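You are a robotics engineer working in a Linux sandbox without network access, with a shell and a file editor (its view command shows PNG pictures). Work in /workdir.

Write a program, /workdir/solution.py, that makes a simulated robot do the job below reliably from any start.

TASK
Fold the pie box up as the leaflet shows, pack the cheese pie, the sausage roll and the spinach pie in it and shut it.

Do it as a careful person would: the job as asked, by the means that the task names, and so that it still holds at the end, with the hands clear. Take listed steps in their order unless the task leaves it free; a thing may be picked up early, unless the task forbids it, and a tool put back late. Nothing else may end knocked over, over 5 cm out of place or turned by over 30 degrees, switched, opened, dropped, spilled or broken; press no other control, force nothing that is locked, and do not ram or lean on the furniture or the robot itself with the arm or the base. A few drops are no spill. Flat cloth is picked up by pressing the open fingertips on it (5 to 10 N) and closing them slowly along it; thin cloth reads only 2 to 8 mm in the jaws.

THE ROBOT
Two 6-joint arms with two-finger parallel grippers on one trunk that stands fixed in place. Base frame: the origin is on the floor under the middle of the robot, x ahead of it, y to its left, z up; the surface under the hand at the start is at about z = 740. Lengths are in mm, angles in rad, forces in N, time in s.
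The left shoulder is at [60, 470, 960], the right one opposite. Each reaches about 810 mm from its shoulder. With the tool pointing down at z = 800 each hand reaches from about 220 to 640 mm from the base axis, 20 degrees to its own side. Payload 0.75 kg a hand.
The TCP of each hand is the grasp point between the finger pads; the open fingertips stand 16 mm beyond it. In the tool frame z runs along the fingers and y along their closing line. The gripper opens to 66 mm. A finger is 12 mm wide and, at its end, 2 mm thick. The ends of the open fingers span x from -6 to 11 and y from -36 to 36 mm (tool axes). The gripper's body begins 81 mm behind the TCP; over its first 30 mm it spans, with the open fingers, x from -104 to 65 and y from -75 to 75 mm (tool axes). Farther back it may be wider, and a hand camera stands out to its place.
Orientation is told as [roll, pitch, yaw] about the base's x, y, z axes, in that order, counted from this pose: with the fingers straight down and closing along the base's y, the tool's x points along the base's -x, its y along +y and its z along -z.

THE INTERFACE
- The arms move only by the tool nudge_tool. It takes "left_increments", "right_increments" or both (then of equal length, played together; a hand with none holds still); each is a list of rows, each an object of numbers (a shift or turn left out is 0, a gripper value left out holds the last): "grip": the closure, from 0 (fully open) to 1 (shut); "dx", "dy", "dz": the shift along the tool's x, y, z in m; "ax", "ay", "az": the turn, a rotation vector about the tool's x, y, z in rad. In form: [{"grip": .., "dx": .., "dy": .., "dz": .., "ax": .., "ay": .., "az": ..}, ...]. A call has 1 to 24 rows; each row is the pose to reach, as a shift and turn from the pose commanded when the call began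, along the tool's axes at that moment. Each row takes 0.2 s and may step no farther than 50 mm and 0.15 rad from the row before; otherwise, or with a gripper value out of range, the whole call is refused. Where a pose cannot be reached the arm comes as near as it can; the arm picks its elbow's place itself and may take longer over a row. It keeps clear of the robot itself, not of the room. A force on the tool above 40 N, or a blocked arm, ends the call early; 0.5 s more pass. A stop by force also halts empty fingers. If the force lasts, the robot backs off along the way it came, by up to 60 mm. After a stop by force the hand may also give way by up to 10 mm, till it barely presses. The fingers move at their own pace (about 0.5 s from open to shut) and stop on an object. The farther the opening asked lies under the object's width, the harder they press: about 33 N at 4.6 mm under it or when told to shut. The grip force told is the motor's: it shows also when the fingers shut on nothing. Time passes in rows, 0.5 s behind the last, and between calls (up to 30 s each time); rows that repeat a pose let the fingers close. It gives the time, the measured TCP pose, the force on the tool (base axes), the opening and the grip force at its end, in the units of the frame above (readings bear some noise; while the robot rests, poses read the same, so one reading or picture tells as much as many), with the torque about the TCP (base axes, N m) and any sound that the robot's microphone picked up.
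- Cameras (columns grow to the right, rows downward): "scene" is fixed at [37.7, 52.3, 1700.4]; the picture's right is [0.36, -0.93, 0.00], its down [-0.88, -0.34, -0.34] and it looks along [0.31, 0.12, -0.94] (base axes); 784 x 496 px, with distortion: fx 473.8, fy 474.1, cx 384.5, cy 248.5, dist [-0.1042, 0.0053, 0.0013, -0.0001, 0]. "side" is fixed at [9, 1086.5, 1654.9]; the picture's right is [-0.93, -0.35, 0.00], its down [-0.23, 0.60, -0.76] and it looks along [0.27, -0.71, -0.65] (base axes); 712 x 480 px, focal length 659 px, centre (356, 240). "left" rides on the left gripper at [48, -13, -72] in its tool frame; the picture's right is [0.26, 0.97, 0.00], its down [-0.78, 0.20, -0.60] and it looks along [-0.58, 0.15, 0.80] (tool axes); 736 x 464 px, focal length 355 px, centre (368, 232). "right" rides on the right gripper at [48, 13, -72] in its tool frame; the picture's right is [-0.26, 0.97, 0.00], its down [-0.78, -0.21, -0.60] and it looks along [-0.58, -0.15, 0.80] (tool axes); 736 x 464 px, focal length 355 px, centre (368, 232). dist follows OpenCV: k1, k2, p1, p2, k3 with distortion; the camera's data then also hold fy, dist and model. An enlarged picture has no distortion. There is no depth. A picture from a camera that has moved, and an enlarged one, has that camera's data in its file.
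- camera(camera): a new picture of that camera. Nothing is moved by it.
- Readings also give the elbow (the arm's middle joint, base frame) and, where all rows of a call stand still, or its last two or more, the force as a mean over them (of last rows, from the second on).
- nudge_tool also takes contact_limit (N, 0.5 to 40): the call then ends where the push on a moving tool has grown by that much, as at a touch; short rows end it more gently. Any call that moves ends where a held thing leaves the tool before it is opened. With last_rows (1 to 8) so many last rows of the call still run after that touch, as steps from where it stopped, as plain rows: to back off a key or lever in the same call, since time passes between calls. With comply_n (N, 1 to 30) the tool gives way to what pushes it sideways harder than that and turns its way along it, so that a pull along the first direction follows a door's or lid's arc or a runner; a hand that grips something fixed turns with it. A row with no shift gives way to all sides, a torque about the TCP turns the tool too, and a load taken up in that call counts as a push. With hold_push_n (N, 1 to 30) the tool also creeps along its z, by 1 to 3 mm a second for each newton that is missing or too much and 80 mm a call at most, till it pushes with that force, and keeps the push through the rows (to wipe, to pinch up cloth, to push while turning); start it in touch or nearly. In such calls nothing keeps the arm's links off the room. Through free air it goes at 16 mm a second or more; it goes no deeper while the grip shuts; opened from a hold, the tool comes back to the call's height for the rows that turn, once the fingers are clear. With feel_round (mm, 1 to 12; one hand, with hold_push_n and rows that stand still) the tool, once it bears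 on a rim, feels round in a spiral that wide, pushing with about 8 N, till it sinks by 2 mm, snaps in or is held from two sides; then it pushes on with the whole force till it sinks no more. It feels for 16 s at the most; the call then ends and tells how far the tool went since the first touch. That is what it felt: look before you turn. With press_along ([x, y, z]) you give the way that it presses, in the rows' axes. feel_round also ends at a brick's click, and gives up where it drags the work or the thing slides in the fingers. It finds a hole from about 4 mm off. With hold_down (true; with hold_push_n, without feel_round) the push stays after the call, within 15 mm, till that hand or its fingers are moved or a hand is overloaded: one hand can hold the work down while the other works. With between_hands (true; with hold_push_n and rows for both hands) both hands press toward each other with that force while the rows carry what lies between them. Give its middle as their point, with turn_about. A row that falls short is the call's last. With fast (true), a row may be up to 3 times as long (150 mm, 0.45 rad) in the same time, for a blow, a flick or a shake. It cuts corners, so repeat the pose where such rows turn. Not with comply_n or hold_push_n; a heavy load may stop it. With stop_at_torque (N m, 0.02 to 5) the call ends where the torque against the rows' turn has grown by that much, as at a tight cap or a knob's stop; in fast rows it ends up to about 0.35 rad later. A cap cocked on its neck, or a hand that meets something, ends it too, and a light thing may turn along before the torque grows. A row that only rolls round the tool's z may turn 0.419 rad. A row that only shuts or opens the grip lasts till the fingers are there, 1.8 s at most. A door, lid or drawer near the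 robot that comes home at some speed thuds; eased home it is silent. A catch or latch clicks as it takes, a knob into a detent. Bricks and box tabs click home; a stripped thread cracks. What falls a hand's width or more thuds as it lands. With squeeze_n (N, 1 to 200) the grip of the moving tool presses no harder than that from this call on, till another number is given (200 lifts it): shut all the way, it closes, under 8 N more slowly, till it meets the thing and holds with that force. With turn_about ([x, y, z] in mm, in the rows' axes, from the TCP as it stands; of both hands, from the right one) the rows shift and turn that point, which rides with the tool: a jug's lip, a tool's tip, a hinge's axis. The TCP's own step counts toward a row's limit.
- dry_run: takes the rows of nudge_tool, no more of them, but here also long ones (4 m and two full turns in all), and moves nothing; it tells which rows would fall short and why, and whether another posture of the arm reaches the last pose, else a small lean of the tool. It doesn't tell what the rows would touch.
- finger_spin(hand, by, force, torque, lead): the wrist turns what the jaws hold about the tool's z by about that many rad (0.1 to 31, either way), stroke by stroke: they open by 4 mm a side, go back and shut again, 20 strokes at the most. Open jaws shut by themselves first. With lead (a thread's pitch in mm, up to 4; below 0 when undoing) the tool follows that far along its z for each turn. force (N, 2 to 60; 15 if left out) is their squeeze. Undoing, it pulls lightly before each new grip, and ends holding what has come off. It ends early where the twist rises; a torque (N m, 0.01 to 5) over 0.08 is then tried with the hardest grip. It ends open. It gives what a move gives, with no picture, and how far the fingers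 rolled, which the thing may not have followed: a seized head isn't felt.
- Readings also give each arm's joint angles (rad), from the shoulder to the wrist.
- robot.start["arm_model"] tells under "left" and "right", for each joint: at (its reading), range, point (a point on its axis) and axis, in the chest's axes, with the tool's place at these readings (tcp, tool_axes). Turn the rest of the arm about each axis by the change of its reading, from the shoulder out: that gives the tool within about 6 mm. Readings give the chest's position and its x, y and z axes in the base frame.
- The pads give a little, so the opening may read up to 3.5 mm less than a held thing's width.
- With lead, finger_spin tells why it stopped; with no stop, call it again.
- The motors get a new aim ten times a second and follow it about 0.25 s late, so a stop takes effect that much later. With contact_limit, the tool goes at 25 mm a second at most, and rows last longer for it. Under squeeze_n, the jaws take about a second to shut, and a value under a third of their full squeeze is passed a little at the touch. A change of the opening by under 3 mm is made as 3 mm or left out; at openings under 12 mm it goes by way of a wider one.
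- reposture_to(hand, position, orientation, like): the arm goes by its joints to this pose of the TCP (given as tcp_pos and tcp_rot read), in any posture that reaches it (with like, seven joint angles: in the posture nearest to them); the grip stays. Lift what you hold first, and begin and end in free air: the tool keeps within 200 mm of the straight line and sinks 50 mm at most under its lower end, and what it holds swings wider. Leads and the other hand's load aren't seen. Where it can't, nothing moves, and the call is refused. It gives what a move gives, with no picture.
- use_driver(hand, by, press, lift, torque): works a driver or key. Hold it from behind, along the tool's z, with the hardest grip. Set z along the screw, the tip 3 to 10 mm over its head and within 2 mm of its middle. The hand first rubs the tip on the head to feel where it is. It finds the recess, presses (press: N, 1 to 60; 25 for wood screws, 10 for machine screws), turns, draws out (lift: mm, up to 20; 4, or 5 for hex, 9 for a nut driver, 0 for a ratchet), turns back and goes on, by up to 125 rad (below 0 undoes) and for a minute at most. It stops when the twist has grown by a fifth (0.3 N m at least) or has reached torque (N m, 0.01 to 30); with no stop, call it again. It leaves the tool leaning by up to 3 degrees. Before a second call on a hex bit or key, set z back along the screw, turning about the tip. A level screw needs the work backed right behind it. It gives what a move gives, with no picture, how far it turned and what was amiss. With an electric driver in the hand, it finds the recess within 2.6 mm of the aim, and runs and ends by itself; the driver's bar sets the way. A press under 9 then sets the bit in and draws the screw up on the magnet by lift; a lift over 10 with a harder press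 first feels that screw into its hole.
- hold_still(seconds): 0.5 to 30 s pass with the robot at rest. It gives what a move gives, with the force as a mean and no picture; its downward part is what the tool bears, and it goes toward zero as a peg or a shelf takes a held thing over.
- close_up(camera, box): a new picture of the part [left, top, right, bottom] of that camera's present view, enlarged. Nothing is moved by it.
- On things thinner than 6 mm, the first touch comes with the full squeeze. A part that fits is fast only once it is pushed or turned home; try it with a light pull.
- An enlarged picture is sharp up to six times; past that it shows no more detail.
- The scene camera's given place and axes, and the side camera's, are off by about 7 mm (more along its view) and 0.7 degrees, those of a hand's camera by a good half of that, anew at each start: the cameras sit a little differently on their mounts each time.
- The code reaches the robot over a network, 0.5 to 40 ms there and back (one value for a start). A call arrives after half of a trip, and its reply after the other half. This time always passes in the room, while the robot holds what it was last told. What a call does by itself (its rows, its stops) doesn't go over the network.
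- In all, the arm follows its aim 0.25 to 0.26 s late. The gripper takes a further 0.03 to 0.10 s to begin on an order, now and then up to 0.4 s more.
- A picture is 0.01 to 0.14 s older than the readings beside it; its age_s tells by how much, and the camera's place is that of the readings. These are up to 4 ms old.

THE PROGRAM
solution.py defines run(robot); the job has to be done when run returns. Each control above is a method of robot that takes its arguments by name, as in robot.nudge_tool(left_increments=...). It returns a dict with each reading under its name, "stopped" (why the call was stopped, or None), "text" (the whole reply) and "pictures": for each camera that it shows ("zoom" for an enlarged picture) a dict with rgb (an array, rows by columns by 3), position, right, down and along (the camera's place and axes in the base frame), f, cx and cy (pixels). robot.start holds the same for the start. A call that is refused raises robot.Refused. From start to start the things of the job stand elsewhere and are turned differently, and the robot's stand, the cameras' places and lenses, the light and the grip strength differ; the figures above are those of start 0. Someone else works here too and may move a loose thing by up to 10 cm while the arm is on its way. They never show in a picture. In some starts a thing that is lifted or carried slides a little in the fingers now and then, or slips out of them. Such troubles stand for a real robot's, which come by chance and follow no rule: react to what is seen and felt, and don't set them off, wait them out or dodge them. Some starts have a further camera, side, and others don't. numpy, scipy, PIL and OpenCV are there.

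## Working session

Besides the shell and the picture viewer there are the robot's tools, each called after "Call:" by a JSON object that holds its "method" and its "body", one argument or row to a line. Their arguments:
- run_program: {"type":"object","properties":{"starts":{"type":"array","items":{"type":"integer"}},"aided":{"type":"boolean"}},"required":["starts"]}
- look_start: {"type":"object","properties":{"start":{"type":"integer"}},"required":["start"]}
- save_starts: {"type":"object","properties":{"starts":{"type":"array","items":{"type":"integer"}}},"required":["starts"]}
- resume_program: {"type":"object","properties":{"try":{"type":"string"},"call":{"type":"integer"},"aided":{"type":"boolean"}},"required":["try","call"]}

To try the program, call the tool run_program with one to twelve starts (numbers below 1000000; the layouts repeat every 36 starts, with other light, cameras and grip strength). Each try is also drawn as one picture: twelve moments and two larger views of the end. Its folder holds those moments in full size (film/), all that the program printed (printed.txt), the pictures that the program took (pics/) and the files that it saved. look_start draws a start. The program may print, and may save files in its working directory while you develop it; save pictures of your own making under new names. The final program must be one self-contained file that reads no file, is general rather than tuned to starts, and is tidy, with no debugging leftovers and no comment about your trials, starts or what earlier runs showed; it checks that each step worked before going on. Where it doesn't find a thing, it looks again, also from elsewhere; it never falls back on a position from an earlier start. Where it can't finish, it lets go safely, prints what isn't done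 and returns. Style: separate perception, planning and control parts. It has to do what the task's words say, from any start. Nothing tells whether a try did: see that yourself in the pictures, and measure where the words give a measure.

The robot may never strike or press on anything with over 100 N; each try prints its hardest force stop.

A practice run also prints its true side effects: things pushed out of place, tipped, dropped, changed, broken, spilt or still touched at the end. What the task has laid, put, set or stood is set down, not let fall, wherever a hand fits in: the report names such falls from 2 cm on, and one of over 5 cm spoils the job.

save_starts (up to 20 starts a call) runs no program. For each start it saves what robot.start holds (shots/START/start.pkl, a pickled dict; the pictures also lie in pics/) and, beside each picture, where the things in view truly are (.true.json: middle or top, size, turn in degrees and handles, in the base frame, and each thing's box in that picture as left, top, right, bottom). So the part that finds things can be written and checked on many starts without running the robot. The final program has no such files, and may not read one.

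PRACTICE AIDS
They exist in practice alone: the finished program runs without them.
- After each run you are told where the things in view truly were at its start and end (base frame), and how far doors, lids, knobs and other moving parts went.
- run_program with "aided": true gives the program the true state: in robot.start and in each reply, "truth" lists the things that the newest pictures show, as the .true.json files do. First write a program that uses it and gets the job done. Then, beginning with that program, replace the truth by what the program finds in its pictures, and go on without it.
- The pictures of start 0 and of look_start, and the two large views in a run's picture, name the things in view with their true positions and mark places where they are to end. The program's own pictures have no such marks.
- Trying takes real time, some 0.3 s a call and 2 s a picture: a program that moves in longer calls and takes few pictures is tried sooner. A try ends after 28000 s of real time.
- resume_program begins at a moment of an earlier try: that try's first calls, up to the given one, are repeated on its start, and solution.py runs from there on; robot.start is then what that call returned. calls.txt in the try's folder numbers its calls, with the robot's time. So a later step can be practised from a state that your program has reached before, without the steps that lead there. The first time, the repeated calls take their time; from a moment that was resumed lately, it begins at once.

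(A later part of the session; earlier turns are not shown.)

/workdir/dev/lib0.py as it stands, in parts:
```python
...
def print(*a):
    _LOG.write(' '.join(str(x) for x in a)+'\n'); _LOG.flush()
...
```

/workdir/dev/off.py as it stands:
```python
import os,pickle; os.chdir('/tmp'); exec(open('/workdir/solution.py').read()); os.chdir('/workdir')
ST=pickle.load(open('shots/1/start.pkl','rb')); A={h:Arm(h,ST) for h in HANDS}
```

```bash
cd /workdir; cat src/g_find.py; ls runs/073_start3/pics | head -30
```

```text
TRAY_SIZE = vec(140, 280)
LEAFLET_WIDTH = 420
LEAFLET_LEAN = rad(24)
SEARCHED = vec(170, -600), vec(720, 400)


def find_leaflet(view):
    """The middle of the leaflet's foot: the nearest long straight line across the back of the table."""
    low, high, grid = vec(530, -400), vec(820, 650), 2.0
    light = view.from_above(view.light, low, high, TABLE, grid)
    open_table = cv2.erode(np.uint8(view.from_above(view.vote, low, high, TABLE, grid) < -0.7), np.ones((5, 5)))
    along, across = (np.abs(cv2.Sobel(light, -1, *order)) / 8 for order in ((0, 1), (1, 0)))
    line = cv2.dilate(np.clip((along - 2 * across) / 0.025, 0, 1).astype(np.float32), np.ones((3, 1))) * open_table
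    supports = {}
    for slope in np.tan(rad(np.arange(-12, 12.1, 0.5))):
        shear = vec(1, 0, 0, slope, 1, -slope * line.shape[1] / 2).reshape(2, 3)
        sheared = cv2.warpAffine(line, shear, line.shape[::-1], flags=cv2.INTER_LINEAR | cv2.WARP_INVERSE_MAP)
        supports[slope] = cv2.blur(sheared, (int(LEAFLET_WIDTH / grid), 1), borderType=cv2.BORDER_CONSTANT)
    slope = max(supports, key=lambda slope: np.sum(supports[slope].max(1) ** 4))
    strong = np.nonzero(supports[slope].max(1) > 0.5)[0]
    if not len(strong):
        return None
    row, column = strong[0] + 1, supports[slope][strong[0]:strong[0] + 8].sum(0).argmax()
    return on_table(*(low + grid * vec(row + slope * (column - line.shape[1] / 2), column)), -np.arctan(slope))


def rounded(length, width, radius):
    """The outline of a rectangle with round corners."""
    angles = rad(np.arange(7.5, 360, 15))
    directions = np.c_[np.cos(angles), np.sin(angles)]
    return np.sign(directions) * (vec(length, width) / 2 - radius) + radius * directions


def best_match(layer, low, grid, inner, outer, weights, yaws):
    """The score and the pose at which a pattern, with a weight within inner and one out to outer, suits a layer best."""
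    half, best = int(np.linalg.norm(outer, axis=1).max() / grid) + 1, (-np.inf, None)
    padded = cv2.copyMakeBorder(layer.astype(np.float32), *[half] * 4, cv2.BORDER_CONSTANT)
    for yaw in rad(yaws):
        pattern = np.zeros((2 * half + 1, 2 * half + 1), np.float32)
        for outline, weight in zip((outer, inner), weights[::-1]):
            corners = (outline @ turn((0, 0, yaw))[:2, :2].T)[:, ::-1] / grid + half
            cv2.fillConvexPoly(pattern, np.int32(corners * 16), weight, shift=4)
        scores = cv2.matchTemplate(padded, pattern / np.abs(pattern).sum(), cv2.TM_CCORR)
        if scores.max() > best[0]:
            best = scores.max(), on_table(*(low + grid * np.array(np.unravel_index(scores.argmax(), scores.shape))), yaw)
    return best


def find_tray(view):
    """The tray's pose, by its dark rim."""
    grid = 3.0
    light = view.from_above(view.light, *SEARCHED, TABLE + 7, grid)
    rim = np.clip(cv2.morphologyEx(light, cv2.MORPH_BLACKHAT, np.ones((7, 7))) / 0.2, 0, 1)
    score, pose = best_match(rim, SEARCHED[0], grid, rounded(*(TRAY_SIZE - 18), 2), rounded(*(TRAY_SIZE - 2), 6), (0, 1),
                             np.arange(0, 180, 2))
    return pose if score > 0.45 else None


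class Pastry:
    """A kind of pastry: its length, width and height, and the radius of its corners."""

    def __init__(self, length, width, height, radius):
        self.length, self.width, self.height, self.radius = length, width, height, radius
        self.round = length == width
        rings = [(self.outline(-inset), z) for inset, z in ((2, 4), (0, 8), (0, height - 3), (5, height + 3))]
        self.points = np.vstack([np.c_[ring, np.full(len(ring), z)] for ring, z in rings])
        self.solid = block(-length / 2, length / 2, -width / 2, width / 2, 0, height + 4, 15)

    def outline(self, margin=0):
        return rounded(self.length + 2 * margin, self.width + 2 * margin, self.radius + margin)


PASTRIES = {"cheese pie": Pastry(64, 54, 21, 9), "spinach pie": Pastry(54, 54, 20, 27), "sausage roll": Pastry(87, 33, 22, 14)}


def crust(view, box):
    """From 1 where the view shows pastry to -1 where it doesn't; 0 where an arm or the box is in the way."""
    warmth = cv2.morphologyEx(cv2.GaussianBlur(view.baked, (0, 0), 0.6 / view.scale), cv2.MORPH_CLOSE, view.disc(6))
    eye, screens = view.pose.p, []
    for name, frame in box.frames().items():
        outside = frame.inverse()(eye)[2] < 0
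        if name in ("lid", "tuck") or "wing" in name or outside and name.split()[-1] in ("front", "back", "outer"):
            screens.append(frame(PANELS[name].corners))
    level = 1.0 + 0.6 * cv2.dilate(view.mask(outlines(box)), view.disc(6))
    votes = np.clip((warmth - level) / 0.25, -1, 1) * (1 - view.hidden) * (1 - view.mask(screens))
    return np.pad(votes[4:-4, 4:-4], 4)


def find_pastries(view, world, names):
    """The poses of those named pastries that the view shows, leaving aside the ones that are packed."""
    low, grid = SEARCHED[0], 2.5
    packed = [(world.box.pose @ pose)(PASTRIES[name].points) for name, pose in world.packed.items()]
    layer = view.from_above(crust(view, world.box) * (1 - view.mask(packed)), *SEARCHED, TABLE + 14, grid)
    x, y = low[:, None, None] + grid * np.indices(layer.shape)
    layer[world.leaflet.inverse()(np.dstack([x, y, np.full(x.shape, TABLE)]))[..., 0] > 0] = -1
    if layer.max() < 0.5:
        return {}
    rows, columns = np.nonzero(layer > 0.5)
    first = np.maximum([rows.min() - 12, columns.min() - 12], 0)
    layer, low = layer[first[0]:rows.max() + 12, first[1]:columns.max() + 12].copy(), low + grid * first
    found = {}
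    while len(found) < len(names):
        matches = {name: best_match(layer, low, grid, kind.outline(), kind.outline(9), (1, -1),
                                    [0] if kind.round else np.arange(0, 180, 6))
                   for name, kind in PASTRIES.items() if name in names and name not in found}
        name = max(matches, key=lambda name: matches[name][0])
        score, pose = matches[name]
        if score < 0.45:
            break
        found[name] = pose
        corners = (pose(np.c_[PASTRIES[name].outline(2), np.zeros(24)])[:, :2] - low)[:, ::-1] / grid
        cv2.fillConvexPoly(layer, np.int32(corners * 16), -1, shift=4)
    return found


def fit_pastries(view, box, poses):
    """The poses near the given ones at which the view shows those pastries; what it doesn't show there is left out."""
    votes = view.shrunk(crust(view, box))

    def moved(x):
        return {name: pose @ Pose((dx, dy, 0), turn((0, 0, spin / 30)))
                for (name, pose), (dx, dy, spin) in zip(poses.items(), x.reshape(-1, 3))}

    def score(x):
        return view.cover([pose(PASTRIES[name].points) for name, pose in moved(x).items()], votes) - 0.1 * x @ x

    def shown(shape):
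        return view.cover([shape], votes) > 0.3 * max(view.cover([shape], np.ones_like(votes)), 1000)

    x = np.zeros(3 * len(poses))
    for step in (8, 4, 2, 1, 0.5):
        x = climb(score, x, dict.fromkeys(range(len(x)), step))
    return {name: pose for name, pose in moved(x).items() if shown(pose(PASTRIES[name].points))}


class Sighting:
    """Where one view puts the blank, and how sure that is, allowing for the play of what carries the camera."""

    def __init__(self, fit, play):
        self.camera, self.pose = fit.views[0].pose, fit.box.pose
        carried = np.eye(6)
        carried[:3, 3:] = -cross_matrix(self.pose.p - self.camera.p)
        carried *= play * vec(1, 1, 1, 0.005, 0.005, 0.005)
        self.whiten = np.linalg.inv(np.linalg.cholesky(fit.covariance[:6, :6] + carried @ carried.T))

    def error(self, camera, blank):
        """How ill it agrees with the camera and the blank being at these poses."""
        expected = self.camera @ camera.inverse() @ blank
        return self.whiten @ np.r_[expected.p - self.pose.p, turn_vector(expected.R @ self.pose.R.T)]


def calibrate(arms, overview, sightings):
    """Finds the joints' offsets and where the arms and the cameras truly sit, from views of the blank.

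    sightings lists for each hand its posture, its camera's place on the tool and the Sighting. The arms are put right;
    the poses of the scene camera and of the blank are returned.
    """
    arm_doubt = np.r_[rad([0.4, 0.4, 0.4, 2, 2, 2]), 3, 3, 3, [0.007] * 3, 2, 2, 2, [0.007] * 3]
    doubt = np.r_[30, 30, 0.1, 7, 7, 10, [0.012] * 3, arm_doubt, arm_doubt]
    start = on_table(*overview.pose.p[:2], Box(overview.pose).yaw)

    def apply(x):
        x = x * doubt
        for arm, own in zip(arms.values(), x[9:].reshape(2, -1)):
            shoulder = Pose(arm.shoulder)
            arm.offsets, arm.mount = own[:6], small_pose(own[6:12])
            arm.stand = shoulder @ small_pose(own[12:]) @ shoulder.inverse()
        return overview.camera @ small_pose(x[3:9]), start @ small_pose(vec(x[0], x[1], 0, 0, 0, x[2]))

    def errors(x):
        camera, blank = apply(x)
        return np.concatenate([x, overview.error(camera, blank)] + [
            sighting.error(arm.pose(q) @ lens @ arm.mount, blank)
            for hand, arm in arms.items() for q, lens, sighting in sightings[hand]])

    return apply(least_squares(errors, np.zeros(len(doubt)), loss="soft_l1", f_scale=2.5, ftol=1e-4).x)
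000_left.json
000_left.png
000_right.json
000_right.png
000_scene.json
000_scene.png
000_side.json
000_side.png
002_zoom.json
002_zoom.png
003_zoom.json
003_zoom.png
007_zoom.json
007_zoom.png
011_zoom.json
011_zoom.png
017_zoom.json
017_zoom.png
021_zoom.json
021_zoom.png
023_zoom.json
023_zoom.png
028_zoom.json
028_zoom.png
031_zoom.json
031_zoom.png
035_zoom.json
035_zoom.png
037_zoom.json
037_zoom.png
```

```bash
cd /workdir; python3 - <<'E'
import cv2,numpy as np
a=cv2.imread('runs/073_start3/pics/031_zoom.png'); print(a.shape)
cv2.imwrite('/tmp/a.png',a)
E
./lg 73:17 | head -40; ./lg 70:12 | head -30; cat src/d_space.py
```

```text
(464, 736, 3)
runs/073_start17
== find the things  #0 t0 cpu1 box(318,54,-116)  
  cal left [ 0.9 -0.  -0.1 -6.  -0.7  0.4] [-0.1  0.2 10.5] [-2.  -1.1 -1.6]
  cal right [-0.3 -0.1 -0.1  1.1  1.  -1.8] [-2.9 -0.3  4.6] [ 2.4  0.9 -0.4]
  blank err [-3.9 -1.7  0. ] [ 0.  0. -1.] leaflet [609.3 230.  740. ] tray [ 347. -249.  740.] ['cheese pie', 'sausage roll', 'spinach pie']
== raise the back wall  #32 t64 cpu8 box(318,54,-116)  
  look #36 v2 ag0.88/364 0.6s d[-4 -2 -0] r[-0 0 -1] 
  look #45 v2 ag0.96/407 0.6s d[-4 -0 -0] r[-0 -0 -1] 
  look #51 v2 ag0.98/448 0.4s d[-4 0 -0] r[-0 0 -1] 
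  look #56 v2 ag0.97/403 0.4s d[-4 0 -0] r[-0 -0 -1] 
  look #65 v2 ag0.97/398 0.7s d[-5 -0 -0] r[-0 -0 -0] 
  look #67 v2 ag0.98/399 0.4s d[-5 -0 -0] r[-0 -0 -0] 
  look #76 v2 ag0.98/393 0.7s d[-5 -0 -0] r[-0 -0 -0] 
  look #83 v2 ag0.99/547 0.5s d[-4 -1 0] r[0 -0 -0] 
  look #91 v2 ag0.81/401 0.7s d[-5 -1 0] r[0 0 -1] LBE+4 RT-4 RI-4 
  look #102 v1 ag0.99/430 0.6s d[-4 -0 -0] r[-0 -0 -0] 
== raise the front wall  #102 t184 cpu15 box(396,214,-117) BW=86 LBE=4 RBE=-7 
  look #106 v2 ag0.93/385 0.5s d[-4 -1 -0] r[-0 -0 -0] 
  look #115 v2 ag0.96/485 0.6s d[-4 0 -0] r[-0 0 -1] 
  look #123 v3 ag0.96/416 0.6s d[-4 -1 -0] r[-0 -0 -1] BW-4 RBE+5 
  look #129 v3 ag0.95/384 0.6s d[-4 -1 -0] r[-0 -0 -1] BW-4 
  look #139 v3 ag0.95/357 0.9s d[-4 -1 -0] r[-0 -0 -0] BW-5 
  look #146 v2 ag0.97/537 0.5s d[-3 -1 -0] r[-0 0 -0] 
  look #154 v2 ag0.91/549 0.7s d[-4 1 -2] r[1 -0 -1] LFE-4 
  look #164 v1 ag0.96/496 0.5s d[-3 1 -0] r[-0 0 -1] FW-8 LFE+9 
== fold the right back ear in  #164 t283 cpu22 box(406,199,-110) FW=84 BW=78 LBE=4 RBE=-7 
  look #167 v2 ag0.93/466 0.4s d[-3 1 -0] r[-0 0 -1] FW-7 
  look #173 v2 ag0.97/439 0.5s d[-4 -0 1] r[-1 -1 -0] 
  look #186 v3 ag0.93/441 1.2s d[-5 -1 1] r[-1 0 -1] 
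== fold the right front ear in  #186 t322 cpu25 box(384,152,-101) z43 tilt16 FW=88 BW=66 LBE=4 LT=7 LI=7 RBE=94 
  look #198 v3 ag0.89/476 1.1s d[-4 -0 1] r[-1 1 -1] 
== raise the right side  #198 t345 cpu26 box(383,152,-101) z42 tilt16 FW=88 BW=66 LBE=4 LT=7 LI=7 RFE=89 RBE=94 
  look #202 v2 ag0.97/426 0.5s d[-4 1 1] r[-0 -0 -1] 
  look #216 v3 ag0.93/622 1.1s d[-5 0 1] r[-1 0 -1] 
== set the back wall upright  #216 t381 cpu28 box(373,141,-91) z33 tilt12 FW=86 BW=66 LBE=4 LT=5 LI=4 RFE=89 RBE=94 RO=50 
  look #220 v2 ag0.90/384 0.4s d[-4 1 0] r[-0 0 -1] 
  look #224 v2 ag0.90/452 0.5s d[-4 1 -0] r[-0 0 -1] 
  look #228 v2 ag0.93/453 0.5s d[-4 2 -0] r[-0 0 -1] 
  look #237 v2 ag0.96/497 0.5s d[-3 2 -0] r[-0 0 -0] 
== roll and lock the right side  #237 t410 cpu31 box(370,150,-81) FW=84 BW=86 LBE=4 RFE=88 RBE=89 RO=49 
runs/070_start12
== find the things  #0 t0 cpu1 box(372,92,-66)  
  cal left [ 0.4 -0.2  0.  -0.7 -3.1  2.3] [0.3 2.5 4.5] [-2.3 -0.7 -0.4]
  cal right [-0.7 -0.  -0.1  2.1  1.6 -1.1] [-1.6  1.4 -0.7] [ 1.4 -0.   0.3]
  blank err [3.4 2.8 0. ] [ 0.   0.  -0.4] leaflet [674.  105.9 740. ] tray [ 419. -261.  740.] ['cheese pie', 'sausage roll', 'spinach pie']
== raise the back wall  #36 t80 cpu8 box(372,92,-66)  
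  look #40 v2 ag0.96/450 0.7s d[3 3 -0] r[-0 -0 -0] 
  look #49 v2 ag0.98/538 0.7s d[4 5 -0] r[-0 0 -1] 
  look #55 v2 ag0.93/507 0.4s d[4 4 -0] r[-0 -0 -1] 
  look #61 v2 ag0.94/465 0.5s d[4 5 -0] r[-0 -0 -1] 
  look #70 v2 ag0.90/461 0.8s d[3 5 -0] r[-0 -0 -1] 
  look #78 v2 ag0.99/598 0.4s d[3 5 -0] r[-0 -0 -1] 
  look #86 v2 ag0.90/509 0.9s d[3 5 0] r[0 -0 -0] 
  look #97 v1 ag0.99/408 0.6s d[0 7 0] r[0 -0 -1] 
== raise the front wall  #97 t190 cpu15 box(401,207,-114) BW=86 RBE=-7 
  look #101 v2 ag0.98/524 0.6s d[0 7 -0] r[0 -0 -1] 
  look #110 v2 ag0.98/545 0.5s d[1 7 -0] r[-0 -0 -0] 
  look #118 v3 ag0.97/485 0.6s d[1 7 -0] r[0 -0 -0] 
  look #125 v3 ag0.96/422 0.6s d[1 7 -0] r[0 -0 -0] 
  look #135 v3 ag0.94/461 0.9s d[1 7 -0] r[0 -0 -0] 
  look #142 v2 ag0.98/546 0.7s d[1 7 -0] r[0 -0 -0] 
  look #150 v2 ag0.89/498 0.9s d[2 7 -1] r[0 -1 -1] LFE-6 
  look #160 v1 ag0.94/413 0.5s d[1 7 1] r[-1 1 -1] 
== fold the right back ear in  #160 t290 cpu22 box(414,197,-107) FW=85 BW=79 RBE=-7 
  look #163 v2 ag0.93/434 0.4s d[1 6 1] r[-1 1 -1] 
  look #169 v2 ag0.93/378 0.4s d[1 6 -1] r[-1 -1 -1] 
  look #182 v3 ag0.97/450 1.1s d[2 6 -0] r[-1 0 -1] 
== fold the right front ear in  #182 t328 cpu24 box(380,162,-100) z39 tilt15 FW=89 BW=65 LT=7 LI=7 RBE=94 
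  look #194 v3 ag0.89/457 1.1s d[1 6 -1] r[-1 0 -1] 
== raise the right side  #194 t352 cpu26 box(378,161,-101) z39 tilt15 FW=88 BW=65 LT=6 LI=7 RFE=88 RBE=94 


OPEN = 66.0
LENS = vec(48, 0, -72)
PAST_FINGERS = unit((-0.27, 0, 0.96))
OTHER = {"left": "right", "right": "left"}
ROOM = {"table": block(170, 900, -900, 900, 700, TABLE, 3000), "deck": block(-400, 184, -800, 800, 760, 838, 25)}
FOREARM = block(-32, 32, -32, 32, -20, 320, 40)


@lru_cache(None)
def gripper_parts(width):
    """The parts of the gripper in its tool frame."""
    parts = {}
    for name, s in (("plus", 1), ("minus", -1)):
        def cut(x0, x1, y0, y1, back):
            return (x0, x1, *sorted((s * (width / 2 + y0), s * (width / 2 + y1))), TIP[2] - back)

        parts[name + " finger"] = frustum(cut(-24, 21, 4.5, 28, 53), cut(-4.5, 8.5, 0, 2, 0), 12)
        parts[name + " knuckle"] = frustum(cut(-36, 27, 0, 32, 92), cut(-24, 21, 0, 28, 53))
    for name, (x0, x1, y, near, far) in {"rail": (-40, 26, 75, 92, 118), "camera": (26, 62, 25, 84, 112),
                                         "housing": (-117, -30, 23, 108, 158), "wrist": (-32, 32, 32, 118, 230)}.items():
        parts[name] = block(x0, x1, -y, y, TIP[2] - far, TIP[2] - near, 25)
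    return parts


def arm_parts(arm, q, width):
    pose = arm.pose(q)
    parts = {name: part.placed(pose) for name, part in gripper_parts(round(width)).items()}
    joints = arm.chain(q)[2]
    wrist = pose.p - WRIST * pose.R[:, 2]
    z = unit(joints[3] - wrist)
    x = unit(np.cross(z, UP))
    parts["forearm"] = FOREARM.placed(Pose(wrist, np.stack([x, np.cross(z, x), z], 1)))
    return parts


def tool_pose(point, lean, tilt, spin, tip=TIP):
    """The pose that puts a fingertip at the point, the tool's top tilted toward the azimuth lean (all in degrees).

    With no spin, the finger on the tool's +y side is the lower one.
    """
    outward = vec(np.cos(rad(lean)), np.sin(rad(lean)), 0)
    z = -outward * np.sin(rad(tilt)) - UP * np.cos(rad(tilt))
    y = outward * np.cos(rad(tilt)) - UP * np.sin(rad(tilt))
    R = np.stack([np.cross(y, z), y, z], 1) @ turn((0, 0, rad(spin)))
    return Pose(point - R @ tip, R)


class Space:
    """What stands around one arm, to tell how clear of it a posture is."""

    def __init__(self, arm, things, box=None):
        self.arm = arm
        solids = {**ROOM, **things}
        for name, frame in (box.frames() if box else {}).items():
            if frame(PANELS[name].corners)[:, 2].max() > TABLE + 5:
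                solids[name] = PANELS[name].solid.placed(frame)
        self.solids = Solids(solids)

    def nearest(self, q, width, touch=()):
        """The least gap with its part and thing. The fingers may meet what is named in touch."""
        parts = Solids(arm_parts(self.arm, q, width))
        gaps = parts.gaps(self.solids)
        for j, name in enumerate(self.solids.names):
            if name in touch:
                gaps[[part.endswith("finger") for part in parts.names], j] = 99
            elif name.startswith("other"):
                gaps[:, j] -= 10
        i, j = np.unravel_index(gaps.argmin(), gaps.shape)
        return float(gaps[i, j]), parts.names[i], self.solids.names[j]

    def gap(self, q, width, touch=()):
        return self.nearest(q, width, touch)[0]

    def stride(self, a, b):
        """Roughly how far any part of the hand goes from one posture to the other."""
        return norm((b - a) * (550, 550, 400, 170, 230, 120))

    def route(self, start, goal, width, margin=25):
        """Postures to swing through from start to goal, or None."""
        ends = [(q, min(self.gap(q, width) - 2, margin)) for q in (start, goal)]
        least = min([margin] + [gap + 10 for _, gap in ends])
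        nodes, known = [start, goal], {}

        def clear(a, b):
            count = 1 + int(self.stride(a, b) / 18)
            for i in sorted(range(1, count), key=lambda i: -(i & -i)):
                q = a + (b - a) * i / count
                if self.gap(q, width) < min([margin] + [gap + 0.15 * self.stride(q, end) for end, gap in ends]):
                    return False
            return True

        for batch in self.waypoints(start, goal):
            nodes += [q for q in batch if q is not None and self.gap(q, width) > least]
            cost = np.array([[self.stride(a, b) + 60 for b in nodes] for a in nodes])
            while True:
                for (i, j), free in known.items():
                    cost[i, j] = cost[j, i] = cost[i, j] * free
                lengths, before = dijkstra(cost, indices=0, return_predecessors=True)
                if not np.isfinite(lengths[1]):
                    break
                path = [1]
                while path[0] != 0:
                    path.insert(0, before[path[0]])
                for i, j in zip(path, path[1:]):
                    if (i, j) not in known:
                        known[i, j] = known[j, i] = clear(nodes[i], nodes[j])
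                    if not known[i, j]:
                        break
                else:
                    return [nodes[i] for i in path[1:]]
        return None

    def waypoints(self, start, goal):
        """Ever more postures that a route may go by."""
        arm = self.arm
        yield []
        batch = [arm.home if start[4] > 0 else arm.gate(True)]
        for q in (start, goal):
            pose = arm.pose(q)
            back, inward = -pose.R[:, 2], unit((arm.shoulder - pose.p) * (1, 1, 0))
            for shift in (50 * back, 110 * back, 60 * UP, 130 * UP, 200 * UP + 50 * inward, 290 * UP + 110 * inward,
                          110 * back + 110 * UP, 200 * back + 30 * UP, 130 * UP + 150 * arm.side * vec(0, 1, 0)):
                batch.append(arm.solve(pose + shift, q, slack=0.5))
        yield batch
        chance = np.random.default_rng(0)
        for spread in (0.12, 0.25):
            steps = chance.normal(0, spread, (2, 15, 6)) * (1, 1, 1, 1.5, 1.5, 2) - vec(0, spread, 0, 0, 0, 0)
            yield [np.clip(q + step, *arm.comfort(q)) for q, some in zip((start, goal), steps) for step in some]
```

View /tmp/a.png

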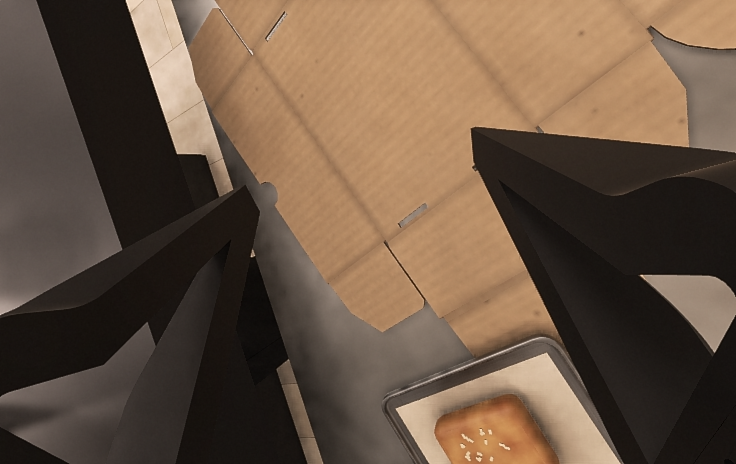

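```bash
cd /workdir; cat runs/073_start3/log.txt | cut -c1-250; grep -n "#4[0-9] \|#3[5-9] \|#5[0-9] \|#6[0-9] " runs/073_start9/log.txt | cut -c1-220 | head -30; cat lg
```

```text
== find the things  #0 t0 cpu1 box(343,175,-70)  
    #1 t3 l[-263 81 280] w66 F[2 3 2] r[581 -225 279] w66 F[1 3 2] box(343,175,-70)  
  cal left [ 0.2 -0.2  0.1 -0.8 -1.2 -3.4] [-1.1  2.3  8.5] [-1.2  0.5 -1.7]
  cal right [-0.2 -0.2 -0.2  0.6  1.1  1.4] [ 2.2  0.2 -1.4] [ 0.4 -0.7  0.1]
  blank err [-1.1  0.5  0. ] [ 0.   0.  -0.6] leaflet [662.5 210.  740. ] tray [ 380. -162.  740.] ['sausage roll', 'cheese pie', 'spinach pie']
== raise the back wall  #32 t65 cpu7 box(343,175,-70)  
  look #36 v2 ag0.96/451 0.5s d[-1 1 0] r[-0 -0 -1] 
    #41 t82 l[-182 -25 1] w0 F[-6 9 18] r[110 89 4] w0 F[4 -6 9] box(345,178,-70)  
    #42 t85 l[-184 5 2] w0 F[1 -0 3] r[106 80 8] w0 F[4 -6 2] box(334,180,-75)  stopped in row 11 (left hand): the force on the tool passed its limit at 40 N (the reading
!! raise the back wall: stopped in row 11 (left hand): the force on the tool passed its limit at 40 N (the readings are from after the stop); the commanded pose is now the measured one send<drag<slide<raise_wall
    #43 t86 l[-181 -3 8] w24 F[1 -7 14] box(335,180,-75)  
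    #44 t87 l[-195 28 45] w26 F[-0 -1 -3] box(336,181,-75)  
    #47 t94 r[104 85 17] w26 F[2 -3 -1] box(337,180,-75)  
  look #51 v1 ag0.95/423 0.9s d[-1 -1 0] r[-0 0 -1] 
== raise the back wall  #51 t101 cpu9 box(337,180,-75)  
  look #54 v1 ag0.93/336 0.3s d[-1 -1 0] r[-0 0 -1] 
    #60 t120 l[-187 180 -1] w0 F[-3 2 18] r[109 86 3] w0 F[1 -4 11] box(290,177,-68)  
    #61 t121 l[-195 172 44] w0 F[1 3 -2] r[118 85 24] w0 F[-3 6 -2] box(290,171,-69)  
  look #62 v1 ag0.91/260 0.3s d[-1 -1 0] r[-0 0 -0] 
  look #69 v2 ag0.79/278 0.5s d[-1 -0 0] r[-0 0 -0] 
    #74 t136 l[-188 -17 1] w0 F[-7 7 22] r[114 89 3] w0 F[7 -9 12] box(292,173,-68)  
    #75 t138 l[-189 7 1] w0 F[1 -1 3] r[114 89 4] w0 F[1 -2 2] box(298,174,-70)  stopped in row 8 (left hand): the force on the tool passed its limit at 40 N (the readings
!! raise the back wall: stopped in row 8 (left hand): the force on the tool passed its limit at 40 N (the readings are from after the stop); the commanded pose is now the measured one send<drag<slide<raise_wall
    #77 t141 l[-197 29 44] w26 F[-0 -0 -2] box(299,175,-71)  
    #80 t145 r[106 94 12] w26 F[-1 2 -3] box(299,171,-71)  
  look #84 v1 ag0.93/361 0.8s d[-1 -0 0] r[-0 0 -1] 
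END t151 cpu12 box(299,171,-71)  
7:  look #37 v2 ag0.97/531 0.4s d[-4 -4 0] r[-0 -0 0] 
8:    #43 t88 l[-183 -75 3] w0 F[1 -1 3] r[202 -54 -1] w0 F[-0 -0 2] box(350,307,-78)  stopped in row 10 (left hand): the force on the tool passed its limit at 44 N (the reading
10:    #44 t89 l[-178 -82 8] w23 F[4 -7 21] box(349,307,-78)  
11:    #45 t90 l[-194 -51 47] w26 F[0 -1 -3] box(350,308,-78)  
12:    #48 t96 r[196 -47 6] w26 F[-1 2 -3] box(348,302,-79)  
13:  look #53 v2 ag0.99/587 1.2s d[-3 -4 0] r[-0 -0 1] 
14:== raise the back wall  #53 t104 cpu12 box(348,302,-79)  
15:  look #56 v1 ag0.99/406 0.3s d[-3 -4 0] r[-0 0 1] 
16:    #62 t122 l[-192 -10 4] w0 F[2 -6 10] r[185 -36 -1] w0 F[3 -1 8] box(308,285,-89)  
17:    #63 t123 l[-196 -9 52] w0 F[-1 -0 -2] r[191 -38 28] w0 F[-5 2 -4] box(307,282,-89)  
18:  look #65 v2 ag0.99/493 0.7s d[-2 -4 -0] r[-0 -0 1] 
#!/bin/bash
# lg RUN[:START] [sed range] : log lines;  V=1 shows the call traces too, Q=1 hides good looks
r=${1%%:*}; s='*'; [[ $1 == *:* ]] && s=${1##*:}
for d in runs/$(printf %03d $((10#$r)))_start$s; do echo $d
if [ -n "$V" ]; then cat $d/log.txt; else grep -v "^    #" $d/log.txt; fi | if [ -n "$Q" ]; then grep -v "^  look.*\] $\|^  cal\|^  blank"; else cat; fi | sed -n "${2:-1,\$}p" | cut -c1-${W:-200}; done
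```

```bash
cd /workdir; grep -h "^    #" runs/07[03]_start*/log.txt runs/069_start*/log.txt | grep " l\[.* r\[" | cut -c1-160 | head -60; cat src/c_arm.py
```

```text
    #1 t3 l[-140 7 281] w66 F[1 3 1] r[749 -134 278] w66 F[0 3 2] box(345,310,-81)  
    #39 t82 l[-198 -10 3] w0 F[-0 -3 12] r[198 34 -1] w0 F[8 -7 10] box(346,310,-81)  
    #40 t85 l[-170 15 3] w0 F[2 1 10] r[218 25 -1] w0 F[2 -1 9] box(350,216,-91)  
    #41 t86 l[-176 14 52] w0 F[1 2 -1] r[227 19 29] w0 F[-3 2 -3] box(348,214,-91)  
    #100 t194 l[-196 -6 3] w0 F[1 -6 11] r[193 -5 0] w0 F[11 0 11] box(401,209,-120) BW=87 RBE=-8 
    #101 t196 l[-196 -8 2] w0 F[1 -7 10] r[193 23 -1] w0 F[6 1 11] box(416,197,-112) BW=87 RBE=-8 
    #1 t3 l[-344 106 278] w66 F[2 3 1] r[475 -258 281] w66 F[1 4 1] box(372,92,-66)  
    #46 t99 l[-207 19 3] w0 F[-1 1 10] r[74 -108 3] w0 F[1 -2 12] box(361,144,-81)  
    #47 t100 l[-208 17 54] w0 F[1 3 -2] r[82 -103 46] w0 F[-4 4 -3] box(361,143,-81)  
    #106 t204 l[-193 10 3] w0 F[2 -9 11] r[191 -0 2] w0 F[8 -1 11] box(402,207,-114) BW=86 RBE=-7 
    #107 t206 l[-193 8 3] w0 F[-0 -8 10] r[194 39 1] w0 F[4 2 11] box(414,201,-107) BW=86 RBE=-7 
    #108 t207 l[-193 2 43] w0 F[-2 3 -2] r[193 27 45] w0 F[-6 3 -3] box(413,201,-108) BW=86 RBE=-7 
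    #1 t3 l[-173 24 278] w66 F[2 3 1] r[679 -253 278] w66 F[-0 3 1] box(361,277,-72)  
    #40 t85 l[-181 17 3] w0 F[-0 2 7] r[196 -27 0] w0 F[3 -1 9] box(324,248,-94)  
    #41 t86 l[-186 15 53] w0 F[-0 1 -2] r[204 -31 28] w0 F[-5 2 -2] box(322,245,-94)  
    #111 t204 l[-193 -1 3] w0 F[2 -5 12] r[197 -4 -1] w0 F[10 0 12] box(410,252,-117) BW=86 LBE=4 RBE=-7 
    #112 t206 l[-191 -7 3] w0 F[1 -5 12] r[196 29 -0] w0 F[6 1 12] box(426,236,-108) BW=86 LBE=4 RBE=-7 
    #1 t2 l[-272 -15 278] w66 F[-0 3 2] r[620 111 278] w66 F[-1 2 1] box(307,180,-98)  
    #86 t167 l[-196 -12 2] w0 F[3 -6 12] r[194 -7 3] w0 F[9 1 10] box(392,241,-120) BW=86 RBE=-7 
    #87 t169 l[-196 -14 2] w0 F[1 -5 9] r[191 44 3] w0 F[8 3 11] box(403,233,-114) BW=86 RBE=-7 
    #88 t170 l[-195 -19 43] w0 F[-2 4 -2] r[193 26 43] w0 F[-5 2 -2] box(401,233,-115) BW=86 RBE=-7 
    #101 t180 l[-201 -14 2] w0 F[2 -5 10] r[187 -6 2] w0 F[9 -1 12] box(402,234,-115) BW=86 RBE=-7 
    #102 t182 l[-200 -13 3] w0 F[2 -6 5] r[189 7 2] w0 F[3 2 9] box(415,224,-109) BW=86 RBE=-7 
    #103 t182 l[-200 -18 44] w0 F[-2 3 -2] r[190 -7 43] w0 F[-3 0 -2] box(414,224,-110) BW=86 RBE=-7 
    #1 t3 l[-304 -6 278] w66 F[0 3 1] r[590 -83 279] w66 F[1 4 2] box(361,146,-85)  
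    #91 t186 l[-196 1 3] w0 F[3 -6 13] r[190 -0 2] w0 F[10 -0 10] box(405,207,-116) BW=87 LBE=4 RBE=-8 
    #92 t188 l[-195 -4 3] w0 F[1 -9 12] r[191 40 2] w0 F[6 2 11] box(419,199,-109) BW=87 RBE=-8 
    #93 t189 l[-196 -5 41] w0 F[-2 5 -2] r[194 27 45] w0 F[-5 2 -3] box(418,199,-109) BW=87 RBE=-8 
    #1 t3 l[-317 32 277] w66 F[0 4 1] r[579 0 279] w66 F[-2 4 1] box(308,130,-88)  
    #86 t167 l[-192 -4 1] w0 F[1 -5 11] r[197 -2 5] w0 F[10 -1 11] box(407,211,-117) BW=87 RBE=-8 
    #87 t169 l[-191 -4 2] w0 F[2 -8 10] r[197 44 3] w0 F[4 1 8] box(419,203,-110) BW=87 RBE=-8 
    #1 t2 l[-268 -72 279] w66 F[-0 3 2] r[621 24 280] w66 F[-0 4 1] box(371,172,-96)  
    #1 t3 l[-362 -163 279] w66 F[-1 3 2] r[448 231 281] w66 F[-2 2 1] box(318,54,-116)  
    #42 t84 l[-222 -28 1] w0 F[-1 3 14] r[153 5 1] w0 F[-4 2 11] box(308,147,-101)  
    #43 t85 l[-224 -36 47] w0 F[-1 1 -3] r[160 2 46] w0 F[-1 -0 -3] box(307,146,-101)  
    #111 t199 l[-198 2 -1] w0 F[3 -8 13] r[191 -4 1] w0 F[8 -1 11] box(397,215,-117) BW=86 LBE=4 RBE=-7 
    #112 t202 l[-192 -2 -0] w0 F[2 -6 10] r[190 44 1] w0 F[6 1 13] box(405,201,-110) BW=86 LBE=4 RBE=-7 
    #113 t203 l[-192 -6 39] w0 F[-2 4 -4] r[196 35 40] w0 F[-4 1 -4] box(404,201,-110) BW=86 LBE=4 RBE=-7 
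    #1 t3 l[-249 14 278] w66 F[0 4 1] r[646 92 280] w66 F[-2 3 2] box(295,202,-95)  
    #41 t80 l[-188 10 4] w0 F[-1 -4 10] r[199 7 7] w0 F[7 -3 10] box(295,203,-95)  
    #42 t82 l[-197 11 4] w0 F[-6 -0 13] r[189 9 7] w0 F[1 -1 13] box(299,223,-96)  
    #43 t83 l[-196 9 55] w0 F[-1 1 -3] r[195 9 47] w0 F[-1 -0 -2] box(298,221,-96)  
    #101 t187 l[-192 14 4] w0 F[3 -6 12] r[198 9 7] w0 F[8 -0 10] box(384,240,-117) BW=86 RBE=-6 
    #102 t189 l[-195 11 4] w0 F[-2 -8 13] r[199 52 7] w0 F[4 3 11] box(395,249,-112) BW=86 RBE=-6 
    #103 t190 l[-185 14 47] w0 F[-3 4 -2] r[204 39 47] w0 F[-3 1 -3] box(394,249,-112) BW=86 RBE=-6 
    #1 t3 l[-263 81 280] w66 F[2 3 2] r[581 -225 279] w66 F[1 3 2] box(343,175,-70)  
    #41 t82 l[-182 -25 1] w0 F[-6 9 18] r[110 89 4] w0 F[4 -6 9] box(345,178,-70)  
    #42 t85 l[-184 5 2] w0 F[1 -0 3] r[106 80 8] w0 F[4 -6 2] box(334,180,-75)  stopped in row 11 (left hand): the force on the tool passed its limit at 40 N (t
    #60 t120 l[-187 180 -1] w0 F[-3 2 18] r[109 86 3] w0 F[1 -4 11] box(290,177,-68)  
    #61 t121 l[-195 172 44] w0 F[1 3 -2] r[118 85 24] w0 F[-3 6 -2] box(290,171,-69)  
    #74 t136 l[-188 -17 1] w0 F[-7 7 22] r[114 89 3] w0 F[7 -9 12] box(292,173,-68)  
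    #75 t138 l[-189 7 1] w0 F[1 -1 3] r[114 89 4] w0 F[1 -2 2] box(298,174,-70)  stopped in row 8 (left hand): the force on the tool passed its limit at 40 N (t
    #1 t3 l[-232 26 279] w66 F[2 4 2] r[638 -191 278] w66 F[0 3 1] box(361,217,-76)  
    #42 t82 l[-183 22 4] w0 F[1 1 9] r[195 -20 2] w0 F[5 -3 12] box(348,194,-89)  
    #43 t83 l[-186 20 53] w0 F[1 2 -2] r[200 -25 35] w0 F[-3 3 -2] box(347,193,-89)  
    #1 t3 l[-233 166 279] w66 F[3 3 2] r[519 -324 280] w66 F[2 3 2] box(319,163,-57)  
    #41 t80 l[-200 -3 4] w0 F[-2 0 10] r[190 -6 1] w0 F[2 -7 11] box(320,165,-56)  
    #42 t84 l[-195 18 3] w0 F[-1 5 11] r[185 -21 1] w0 F[4 -3 13] box(309,183,-79)  
    #43 t85 l[-198 15 55] w0 F[-0 2 -3] r[191 -28 33] w0 F[-3 4 -3] box(308,180,-79)  
    #1 t3 l[-321 115 278] w66 F[1 2 1] r[494 -265 280] w66 F[-0 3 2] box(361,111,-65)  

JOINTS = [0, 1, 3, 4, 5, 6]
WRIST = 200.0
TIP = vec(2, 0, 16)
COMPLIANCE = 0.001 / vec(76, 265, 227, 57, 100, 12)
SAG = vec(0, -2.2, -3.2, -0.6, -1, 0), vec(0, 32, 37.5, 90, 42, 103)
FRICTION = vec(3.3, 1.8, 6.8, 2.4, 2.9, 5), vec(0, 15.5, 0, 0, 0, 0)


def bounded_step(J, error, allowed):
    """The damped least-squares step; where allowed is 1 or -1, a joint is at a limit and may go only that way."""
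    best = np.inf, None
    for free in product(*[(1, 0) if way else (1,) for way in allowed]):
        moving = J * free
        step = np.linalg.solve(moving.T @ moving + 0.3 * np.eye(6), moving.T @ error)
        if np.all(step * allowed >= 0):
            if all(free):
                return step
            best = min(best, (norm(J @ step - error), step), key=lambda pair: pair[0])
    return best[1]


class Arm:
    """Kinematics of one arm. Joint angles are readings, poses are where the tool truly is."""

    def __init__(self, name, start):
        model = start["arm_model"][name]
        chest = Pose(start["chest position"], nearest_rotation(np.array(start["chest axes"]).T))
        self.name = name
        self.zero = np.array(model["at"])[JOINTS]
        self.limits = np.array(model["range"])[JOINTS]
        self.points = chest(np.array(model["point"])[JOINTS])
        self.axes = np.array([chest.R @ unit(a) for a in np.array(model["axis"])[JOINTS]])
        self.tool = chest @ Pose(model["tcp"], nearest_rotation(np.array(model["tool_axes"]).T))
        self.shoulder = self.points[1]
        self.side = np.sign(self.shoulder[1])
        self.offsets = np.zeros(6)
        self.stand = Pose()
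        self.mount = Pose()
        self.q = self.zero.copy()
        self.home = self.posture(Pose((330, self.side * 450, 1030), FINGERS_DOWN))

    def gate(self, over):
        """The posture, high up, from which the wrist is turned over or back."""
        return np.r_[self.home[:3], -1.2 * self.side, -0.3 if over else 0.3, 0.6 * self.side]

    def chain(self, q):
        """The nominal tool pose with the joints' axes and points."""
        R, t = np.eye(3), np.zeros(3)
        axes, points = np.empty((6, 3)), np.empty((6, 3))
        for i in range(6):
            axes[i], points[i] = R @ self.axes[i], R @ self.points[i] + t
            R = R @ turn(self.axes[i] * (q[i] - self.zero[i]))
            t = points[i] - R @ self.points[i]
        return Pose(t, R) @ self.tool, axes, points

    def nominal(self, q):
        return self.chain(q)[0]

    def pose(self, q=None):
        return self.stand @ self.nominal((self.q if q is None else q) + self.offsets)

    def refined(self, q, place):
        """The coarse joint readings made to agree with the finer reading of the tool's place."""
        pose, axes, points = self.chain(q)
        J = np.cross(axes, pose.p - points).T
        return q + J.T @ np.linalg.solve(J @ J.T + 3000 * np.eye(3), place - pose.p)

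    def loaded(self, q, force, tip=TIP):
        """The posture to aim at so that the tip, held back at q, pushes with that force."""
        pose, axes, points = self.chain(q)
        return q + COMPLIANCE * (np.cross(axes, pose(tip) - points) @ force)

    def lag(self, q, way):
        """How far the joints come to rest from their command, by weight and by friction against the way they went."""
        pose, axes, points = self.chain(q)
        lever = np.zeros(6)
        for place, weight, joints in ((points[2], 0.3, 2), (points[4], 0.3, 3), (pose((-15, 0, -110)), 1.0, 6)):
            lever[:joints] -= weight * np.cross(axes, place - points)[:joints, 2] / 1000
        return (SAG[0] + SAG[1] * lever - way * (FRICTION[0] + FRICTION[1] * np.abs(lever))) / 1000

    def comfort(self, q):
        """The joints' limits, less stretched postures and those near which the wrist would turn over."""
        low, high = self.limits.T + vec(0.06, -0.06)[:, None]
        low[2] = 0.55
        if q[4] > 0:
            low[3], high[3], low[4] = -2.3, 2.3, 0.25
        else:
            high[4] = -0.25
        return low, high

    def ease(self, q):
        """About how far the hand can still go, in mm, before a joint meets one of those limits."""
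        low, high = self.comfort(q)
        return float(np.min(np.minimum(q - low, high - q) * (500, 500, 250, 150, 200, 150)))

    def solve(self, pose, seed, tip=TIP, slack=0.01):
        """Joint readings that bring the tip to its place in the pose, or None.

        Joint limits and stretched or singular postures are kept off; for that the tool may turn by slack.
        """
        goal = self.stand.inverse() @ pose
        low, high = self.comfort(seed) + self.offsets
        place, q = goal(tip), np.clip(seed + self.offsets, low, high)
        for _ in range(40):
            now, axes, points = self.chain(q)
            error = np.r_[place - now(tip), 20 * turn_vector(goal.R @ now.R.T)]
            J = np.vstack([np.cross(axes, now(tip) - points).T, 20 * axes.T])
            step = bounded_step(J, error, 1.0 * (q <= low) - (q >= high))
            if np.abs(step).max() < 2e-4:
                break
            q = np.clip(q + step * min(1.0, 0.4 / np.abs(step).max()), low, high)
        return q - self.offsets if norm(error[:3]) < 1.5 and norm(error[3:]) < 20 * slack else None

    def posture(self, pose, tip=TIP, slack=0.01, over=False):
        """The same without a posture to start from; with over, the wrist is turned over."""
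        wrist = pose.p - WRIST * pose.R[:, 2] - self.shoulder
        if norm(wrist) > 600 + 200 * slack:
            return None
        q = vec(np.arctan2(wrist[1], wrist[0]) * self.axes[0, 2], 0.3, 1.5, 0, 1.2, 0)
        if over:
            q[3:5] = -2.2 * self.side, -1.2
        now = self.nominal(q)
        tilted = turn(np.cross(now.R[:, 2], pose.R[:, 2])) @ now.R
        roll = turn_vector(tilted.T @ pose.R)[2] * np.sign(self.axes[5] @ self.tool.R[:, 2])
        for guess in [roll] + [roll - np.sign(roll) * 2 * np.pi] * int(abs(roll) > 2):
            q[5] = guess
            found = self.solve(pose, q, tip, slack)
            if found is not None:
                return found
        return None
```

```bash
cd /workdir; cat fk; ls dev; cat dev/fake.py 2>/dev/null | head -150
```

```text
#!/bin/bash
# fk N... : offline kinematic runs on two cores
export OMP_NUM_THREADS=1; a=(); b=(); i=0; for n in "$@"; do if ((i++%2)); then b+=($n); else a+=($n); fi; done
python3 dev/fake2.py ${a[@]} > /tmp/fa.txt 2>&1 & sleep 1; python3 dev/fake2.py ${b[@]} > /tmp/fb.txt 2>&1; wait; cat /tmp/fa.txt /tmp/fb.txt | cut -c1-${W:-260}
arr.py
cal1.pkl
cal1.py
cal2.py
cal3.py
cal_s1.py
dp.py
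e1.py
e10.py
e11.py
e12.py
e13.py
e14.py
e15.py
e16.py
e17.py
e18.py
e19.py
e2.py
e20.py
e21.py
e22.py
e23.py
e24.py
e3.py
e4.py
e5.py
e6.py
e7.py
e8.py
e9.py
ed.py
fake.py
fake2.py
handerr.py
hook.py
inbox.py
inbox2.py
kin.py
leaflets.json
lib0.py
looks.py
mont.py
off.py
showlook.py
sil.py
stiff.py
stiff2.py
stiff3.py
tops.py
trays.json
tsee.py
vis.py
why.py
x0.py
x1.py
x2.py
x3.py
# kinematic stand-in for the robot: python3 dev/fake.py [x y yaw key=angle ...]
import sys
exec(open('dev/off.py').read())
class Fake:
    class Refused(Exception): pass
    def __init__(s,st,box):
        s.st=st; s.A={h:Arm(h,st) for h in HANDS}; s.q={h:s.A[h].home.copy() for h in HANDS}; s.w={h:66 for h in HANDS}; s.t=0; s.F={h:np.zeros(3) for h in HANDS}; s.box=box
        [setattr(a,'comfort',lambda q,a=a:a.limits.T) for a in s.A.values()]; s.cmd={h:s.A[h].nominal(s.q[h]-s.A[h].lag(s.q[h],0)) for h in HANDS}; s.start={**st,**s.rep()}; s.start['pictures']=st['pictures']
    def rep(s,text=''):
        r={'time_s':s.t,'stopped':None,'text':text,'pictures':{k:s.st['pictures']['scene'] for k in('scene','side','zoom','left','right')}}
        for h in HANDS: r.update({h+'_joint angles':np.insert(s.q[h],2,0).tolist(),h+'_tcp_pos':s.A[h].nominal(s.q[h]).p,h+'_width':s.w[h],h+'_contact_force':s.F[h],h+'_finger_force':0})
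        r['truth']=[{'name':'pie box','centre':s.box.pose.p,'yaw':deg(s.box.yaw),'tilt':0}]+[{'name':'pie box '+k,'now':s.box.angles[v]} for k,v in TN.items()]
        r['truth']+=[{'name':n,'centre':c,'yaw':54,'tilt':0} for n,c in(('cheese pie',(526,-306,754)),('sausage roll',(455,-255,755)),('spinach pie',(383,-203,754)))]
        return r
    def to(s,h,P):
        q=s.A[h].solve(P,s.q[h],slack=.02)
        if q is None: return h+' hand out of reach'
        q=q+s.A[h].lag(q,0); s.cmd[h]=P
        A=s.A[h]; tip=min((vec(2,y*s.w[h]/2,16) for y in(-1,1)),key=lambda t:A.nominal(q)(t)[2]); p=A.nominal(q)(tip); s.F[h]=np.zeros(3)
        if p[2]<TABLE+1:
            an=A.nominal(s.q[h])(tip); an[2]=TABLE+1; C=np.stack([A.nominal(A.loaded(q,e,tip))(tip)-p for e in np.eye(3)],1)
            for _ in range(60):
                F=np.linalg.solve(C,an-p)
                if norm(F[:2])<=1.3*F[2]: break
                an[:2]-=0.7*unit(F[:2])
            q=A.loaded(q,F,tip); s.F[h]=F
        s.q[h]=q; return ''
    def nudge_tool(s,hold_push_n=None,**k):
        t=''
        for h in HANDS:
            c=s.cmd[h]
            for r in k.get(h+'_increments',[]):
                t+=s.to(h,c@Pose([1000*r[x] for x in('dx','dy','dz')],turn([r[x] for x in('ax','ay','az')]))); s.w[h]=66*(1-r['grip']) if 'grip' in r else s.w[h]
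            if hold_push_n and h+'_increments' in k:
                P=s.A[h].nominal(s.q[h]); z=min(P((2,y*s.w[h]/2,16))[2] for y in(-1,1))
                if z<TABLE+22: s.to(h,s.cmd[h]+vec(0,0,TABLE+2-z))
        s.t+=0.5+0.2*len(k.get('left_increments') or k['right_increments']); return s.rep(t)
    def reposture_to(s,hand,position,orientation,like=None): s.t+=.7; s.q[hand]=np.array(like)[JOINTS]; return s.rep(s.to(hand,Pose(position,Rotation.from_euler('xyz',orientation).as_matrix()@FINGERS_DOWN)))
    def hold_still(s,seconds): s.t+=seconds; return s.rep()
    def camera(s,**k): return s.rep()
    close_up=camera
a=sys.argv[1:] or ['371','172','-96']
F=Fake(ST,Box(on_table(float(a[0]),float(a[1]),rad(float(a[2]))),{x.split('=')[0].replace('_',' '):float(x.split('=')[1]) for x in a[3:]}))
load_cal=lambda m,c:None
def expect(m,pose=None,**ang): F.box=Box(pose or F.box.pose,{**F.box.angles,**{k.replace('_',' '):v for k,v in ang.items()}}); m.reply['truth']=F.rep()['truth']
_out=[]
log=lambda *a:_out.append(' '.join(str(x) for x in a))
run(F); print('\n'.join(l[:200] for l in _out[-int(os.environ.get('N',3)):]))
```

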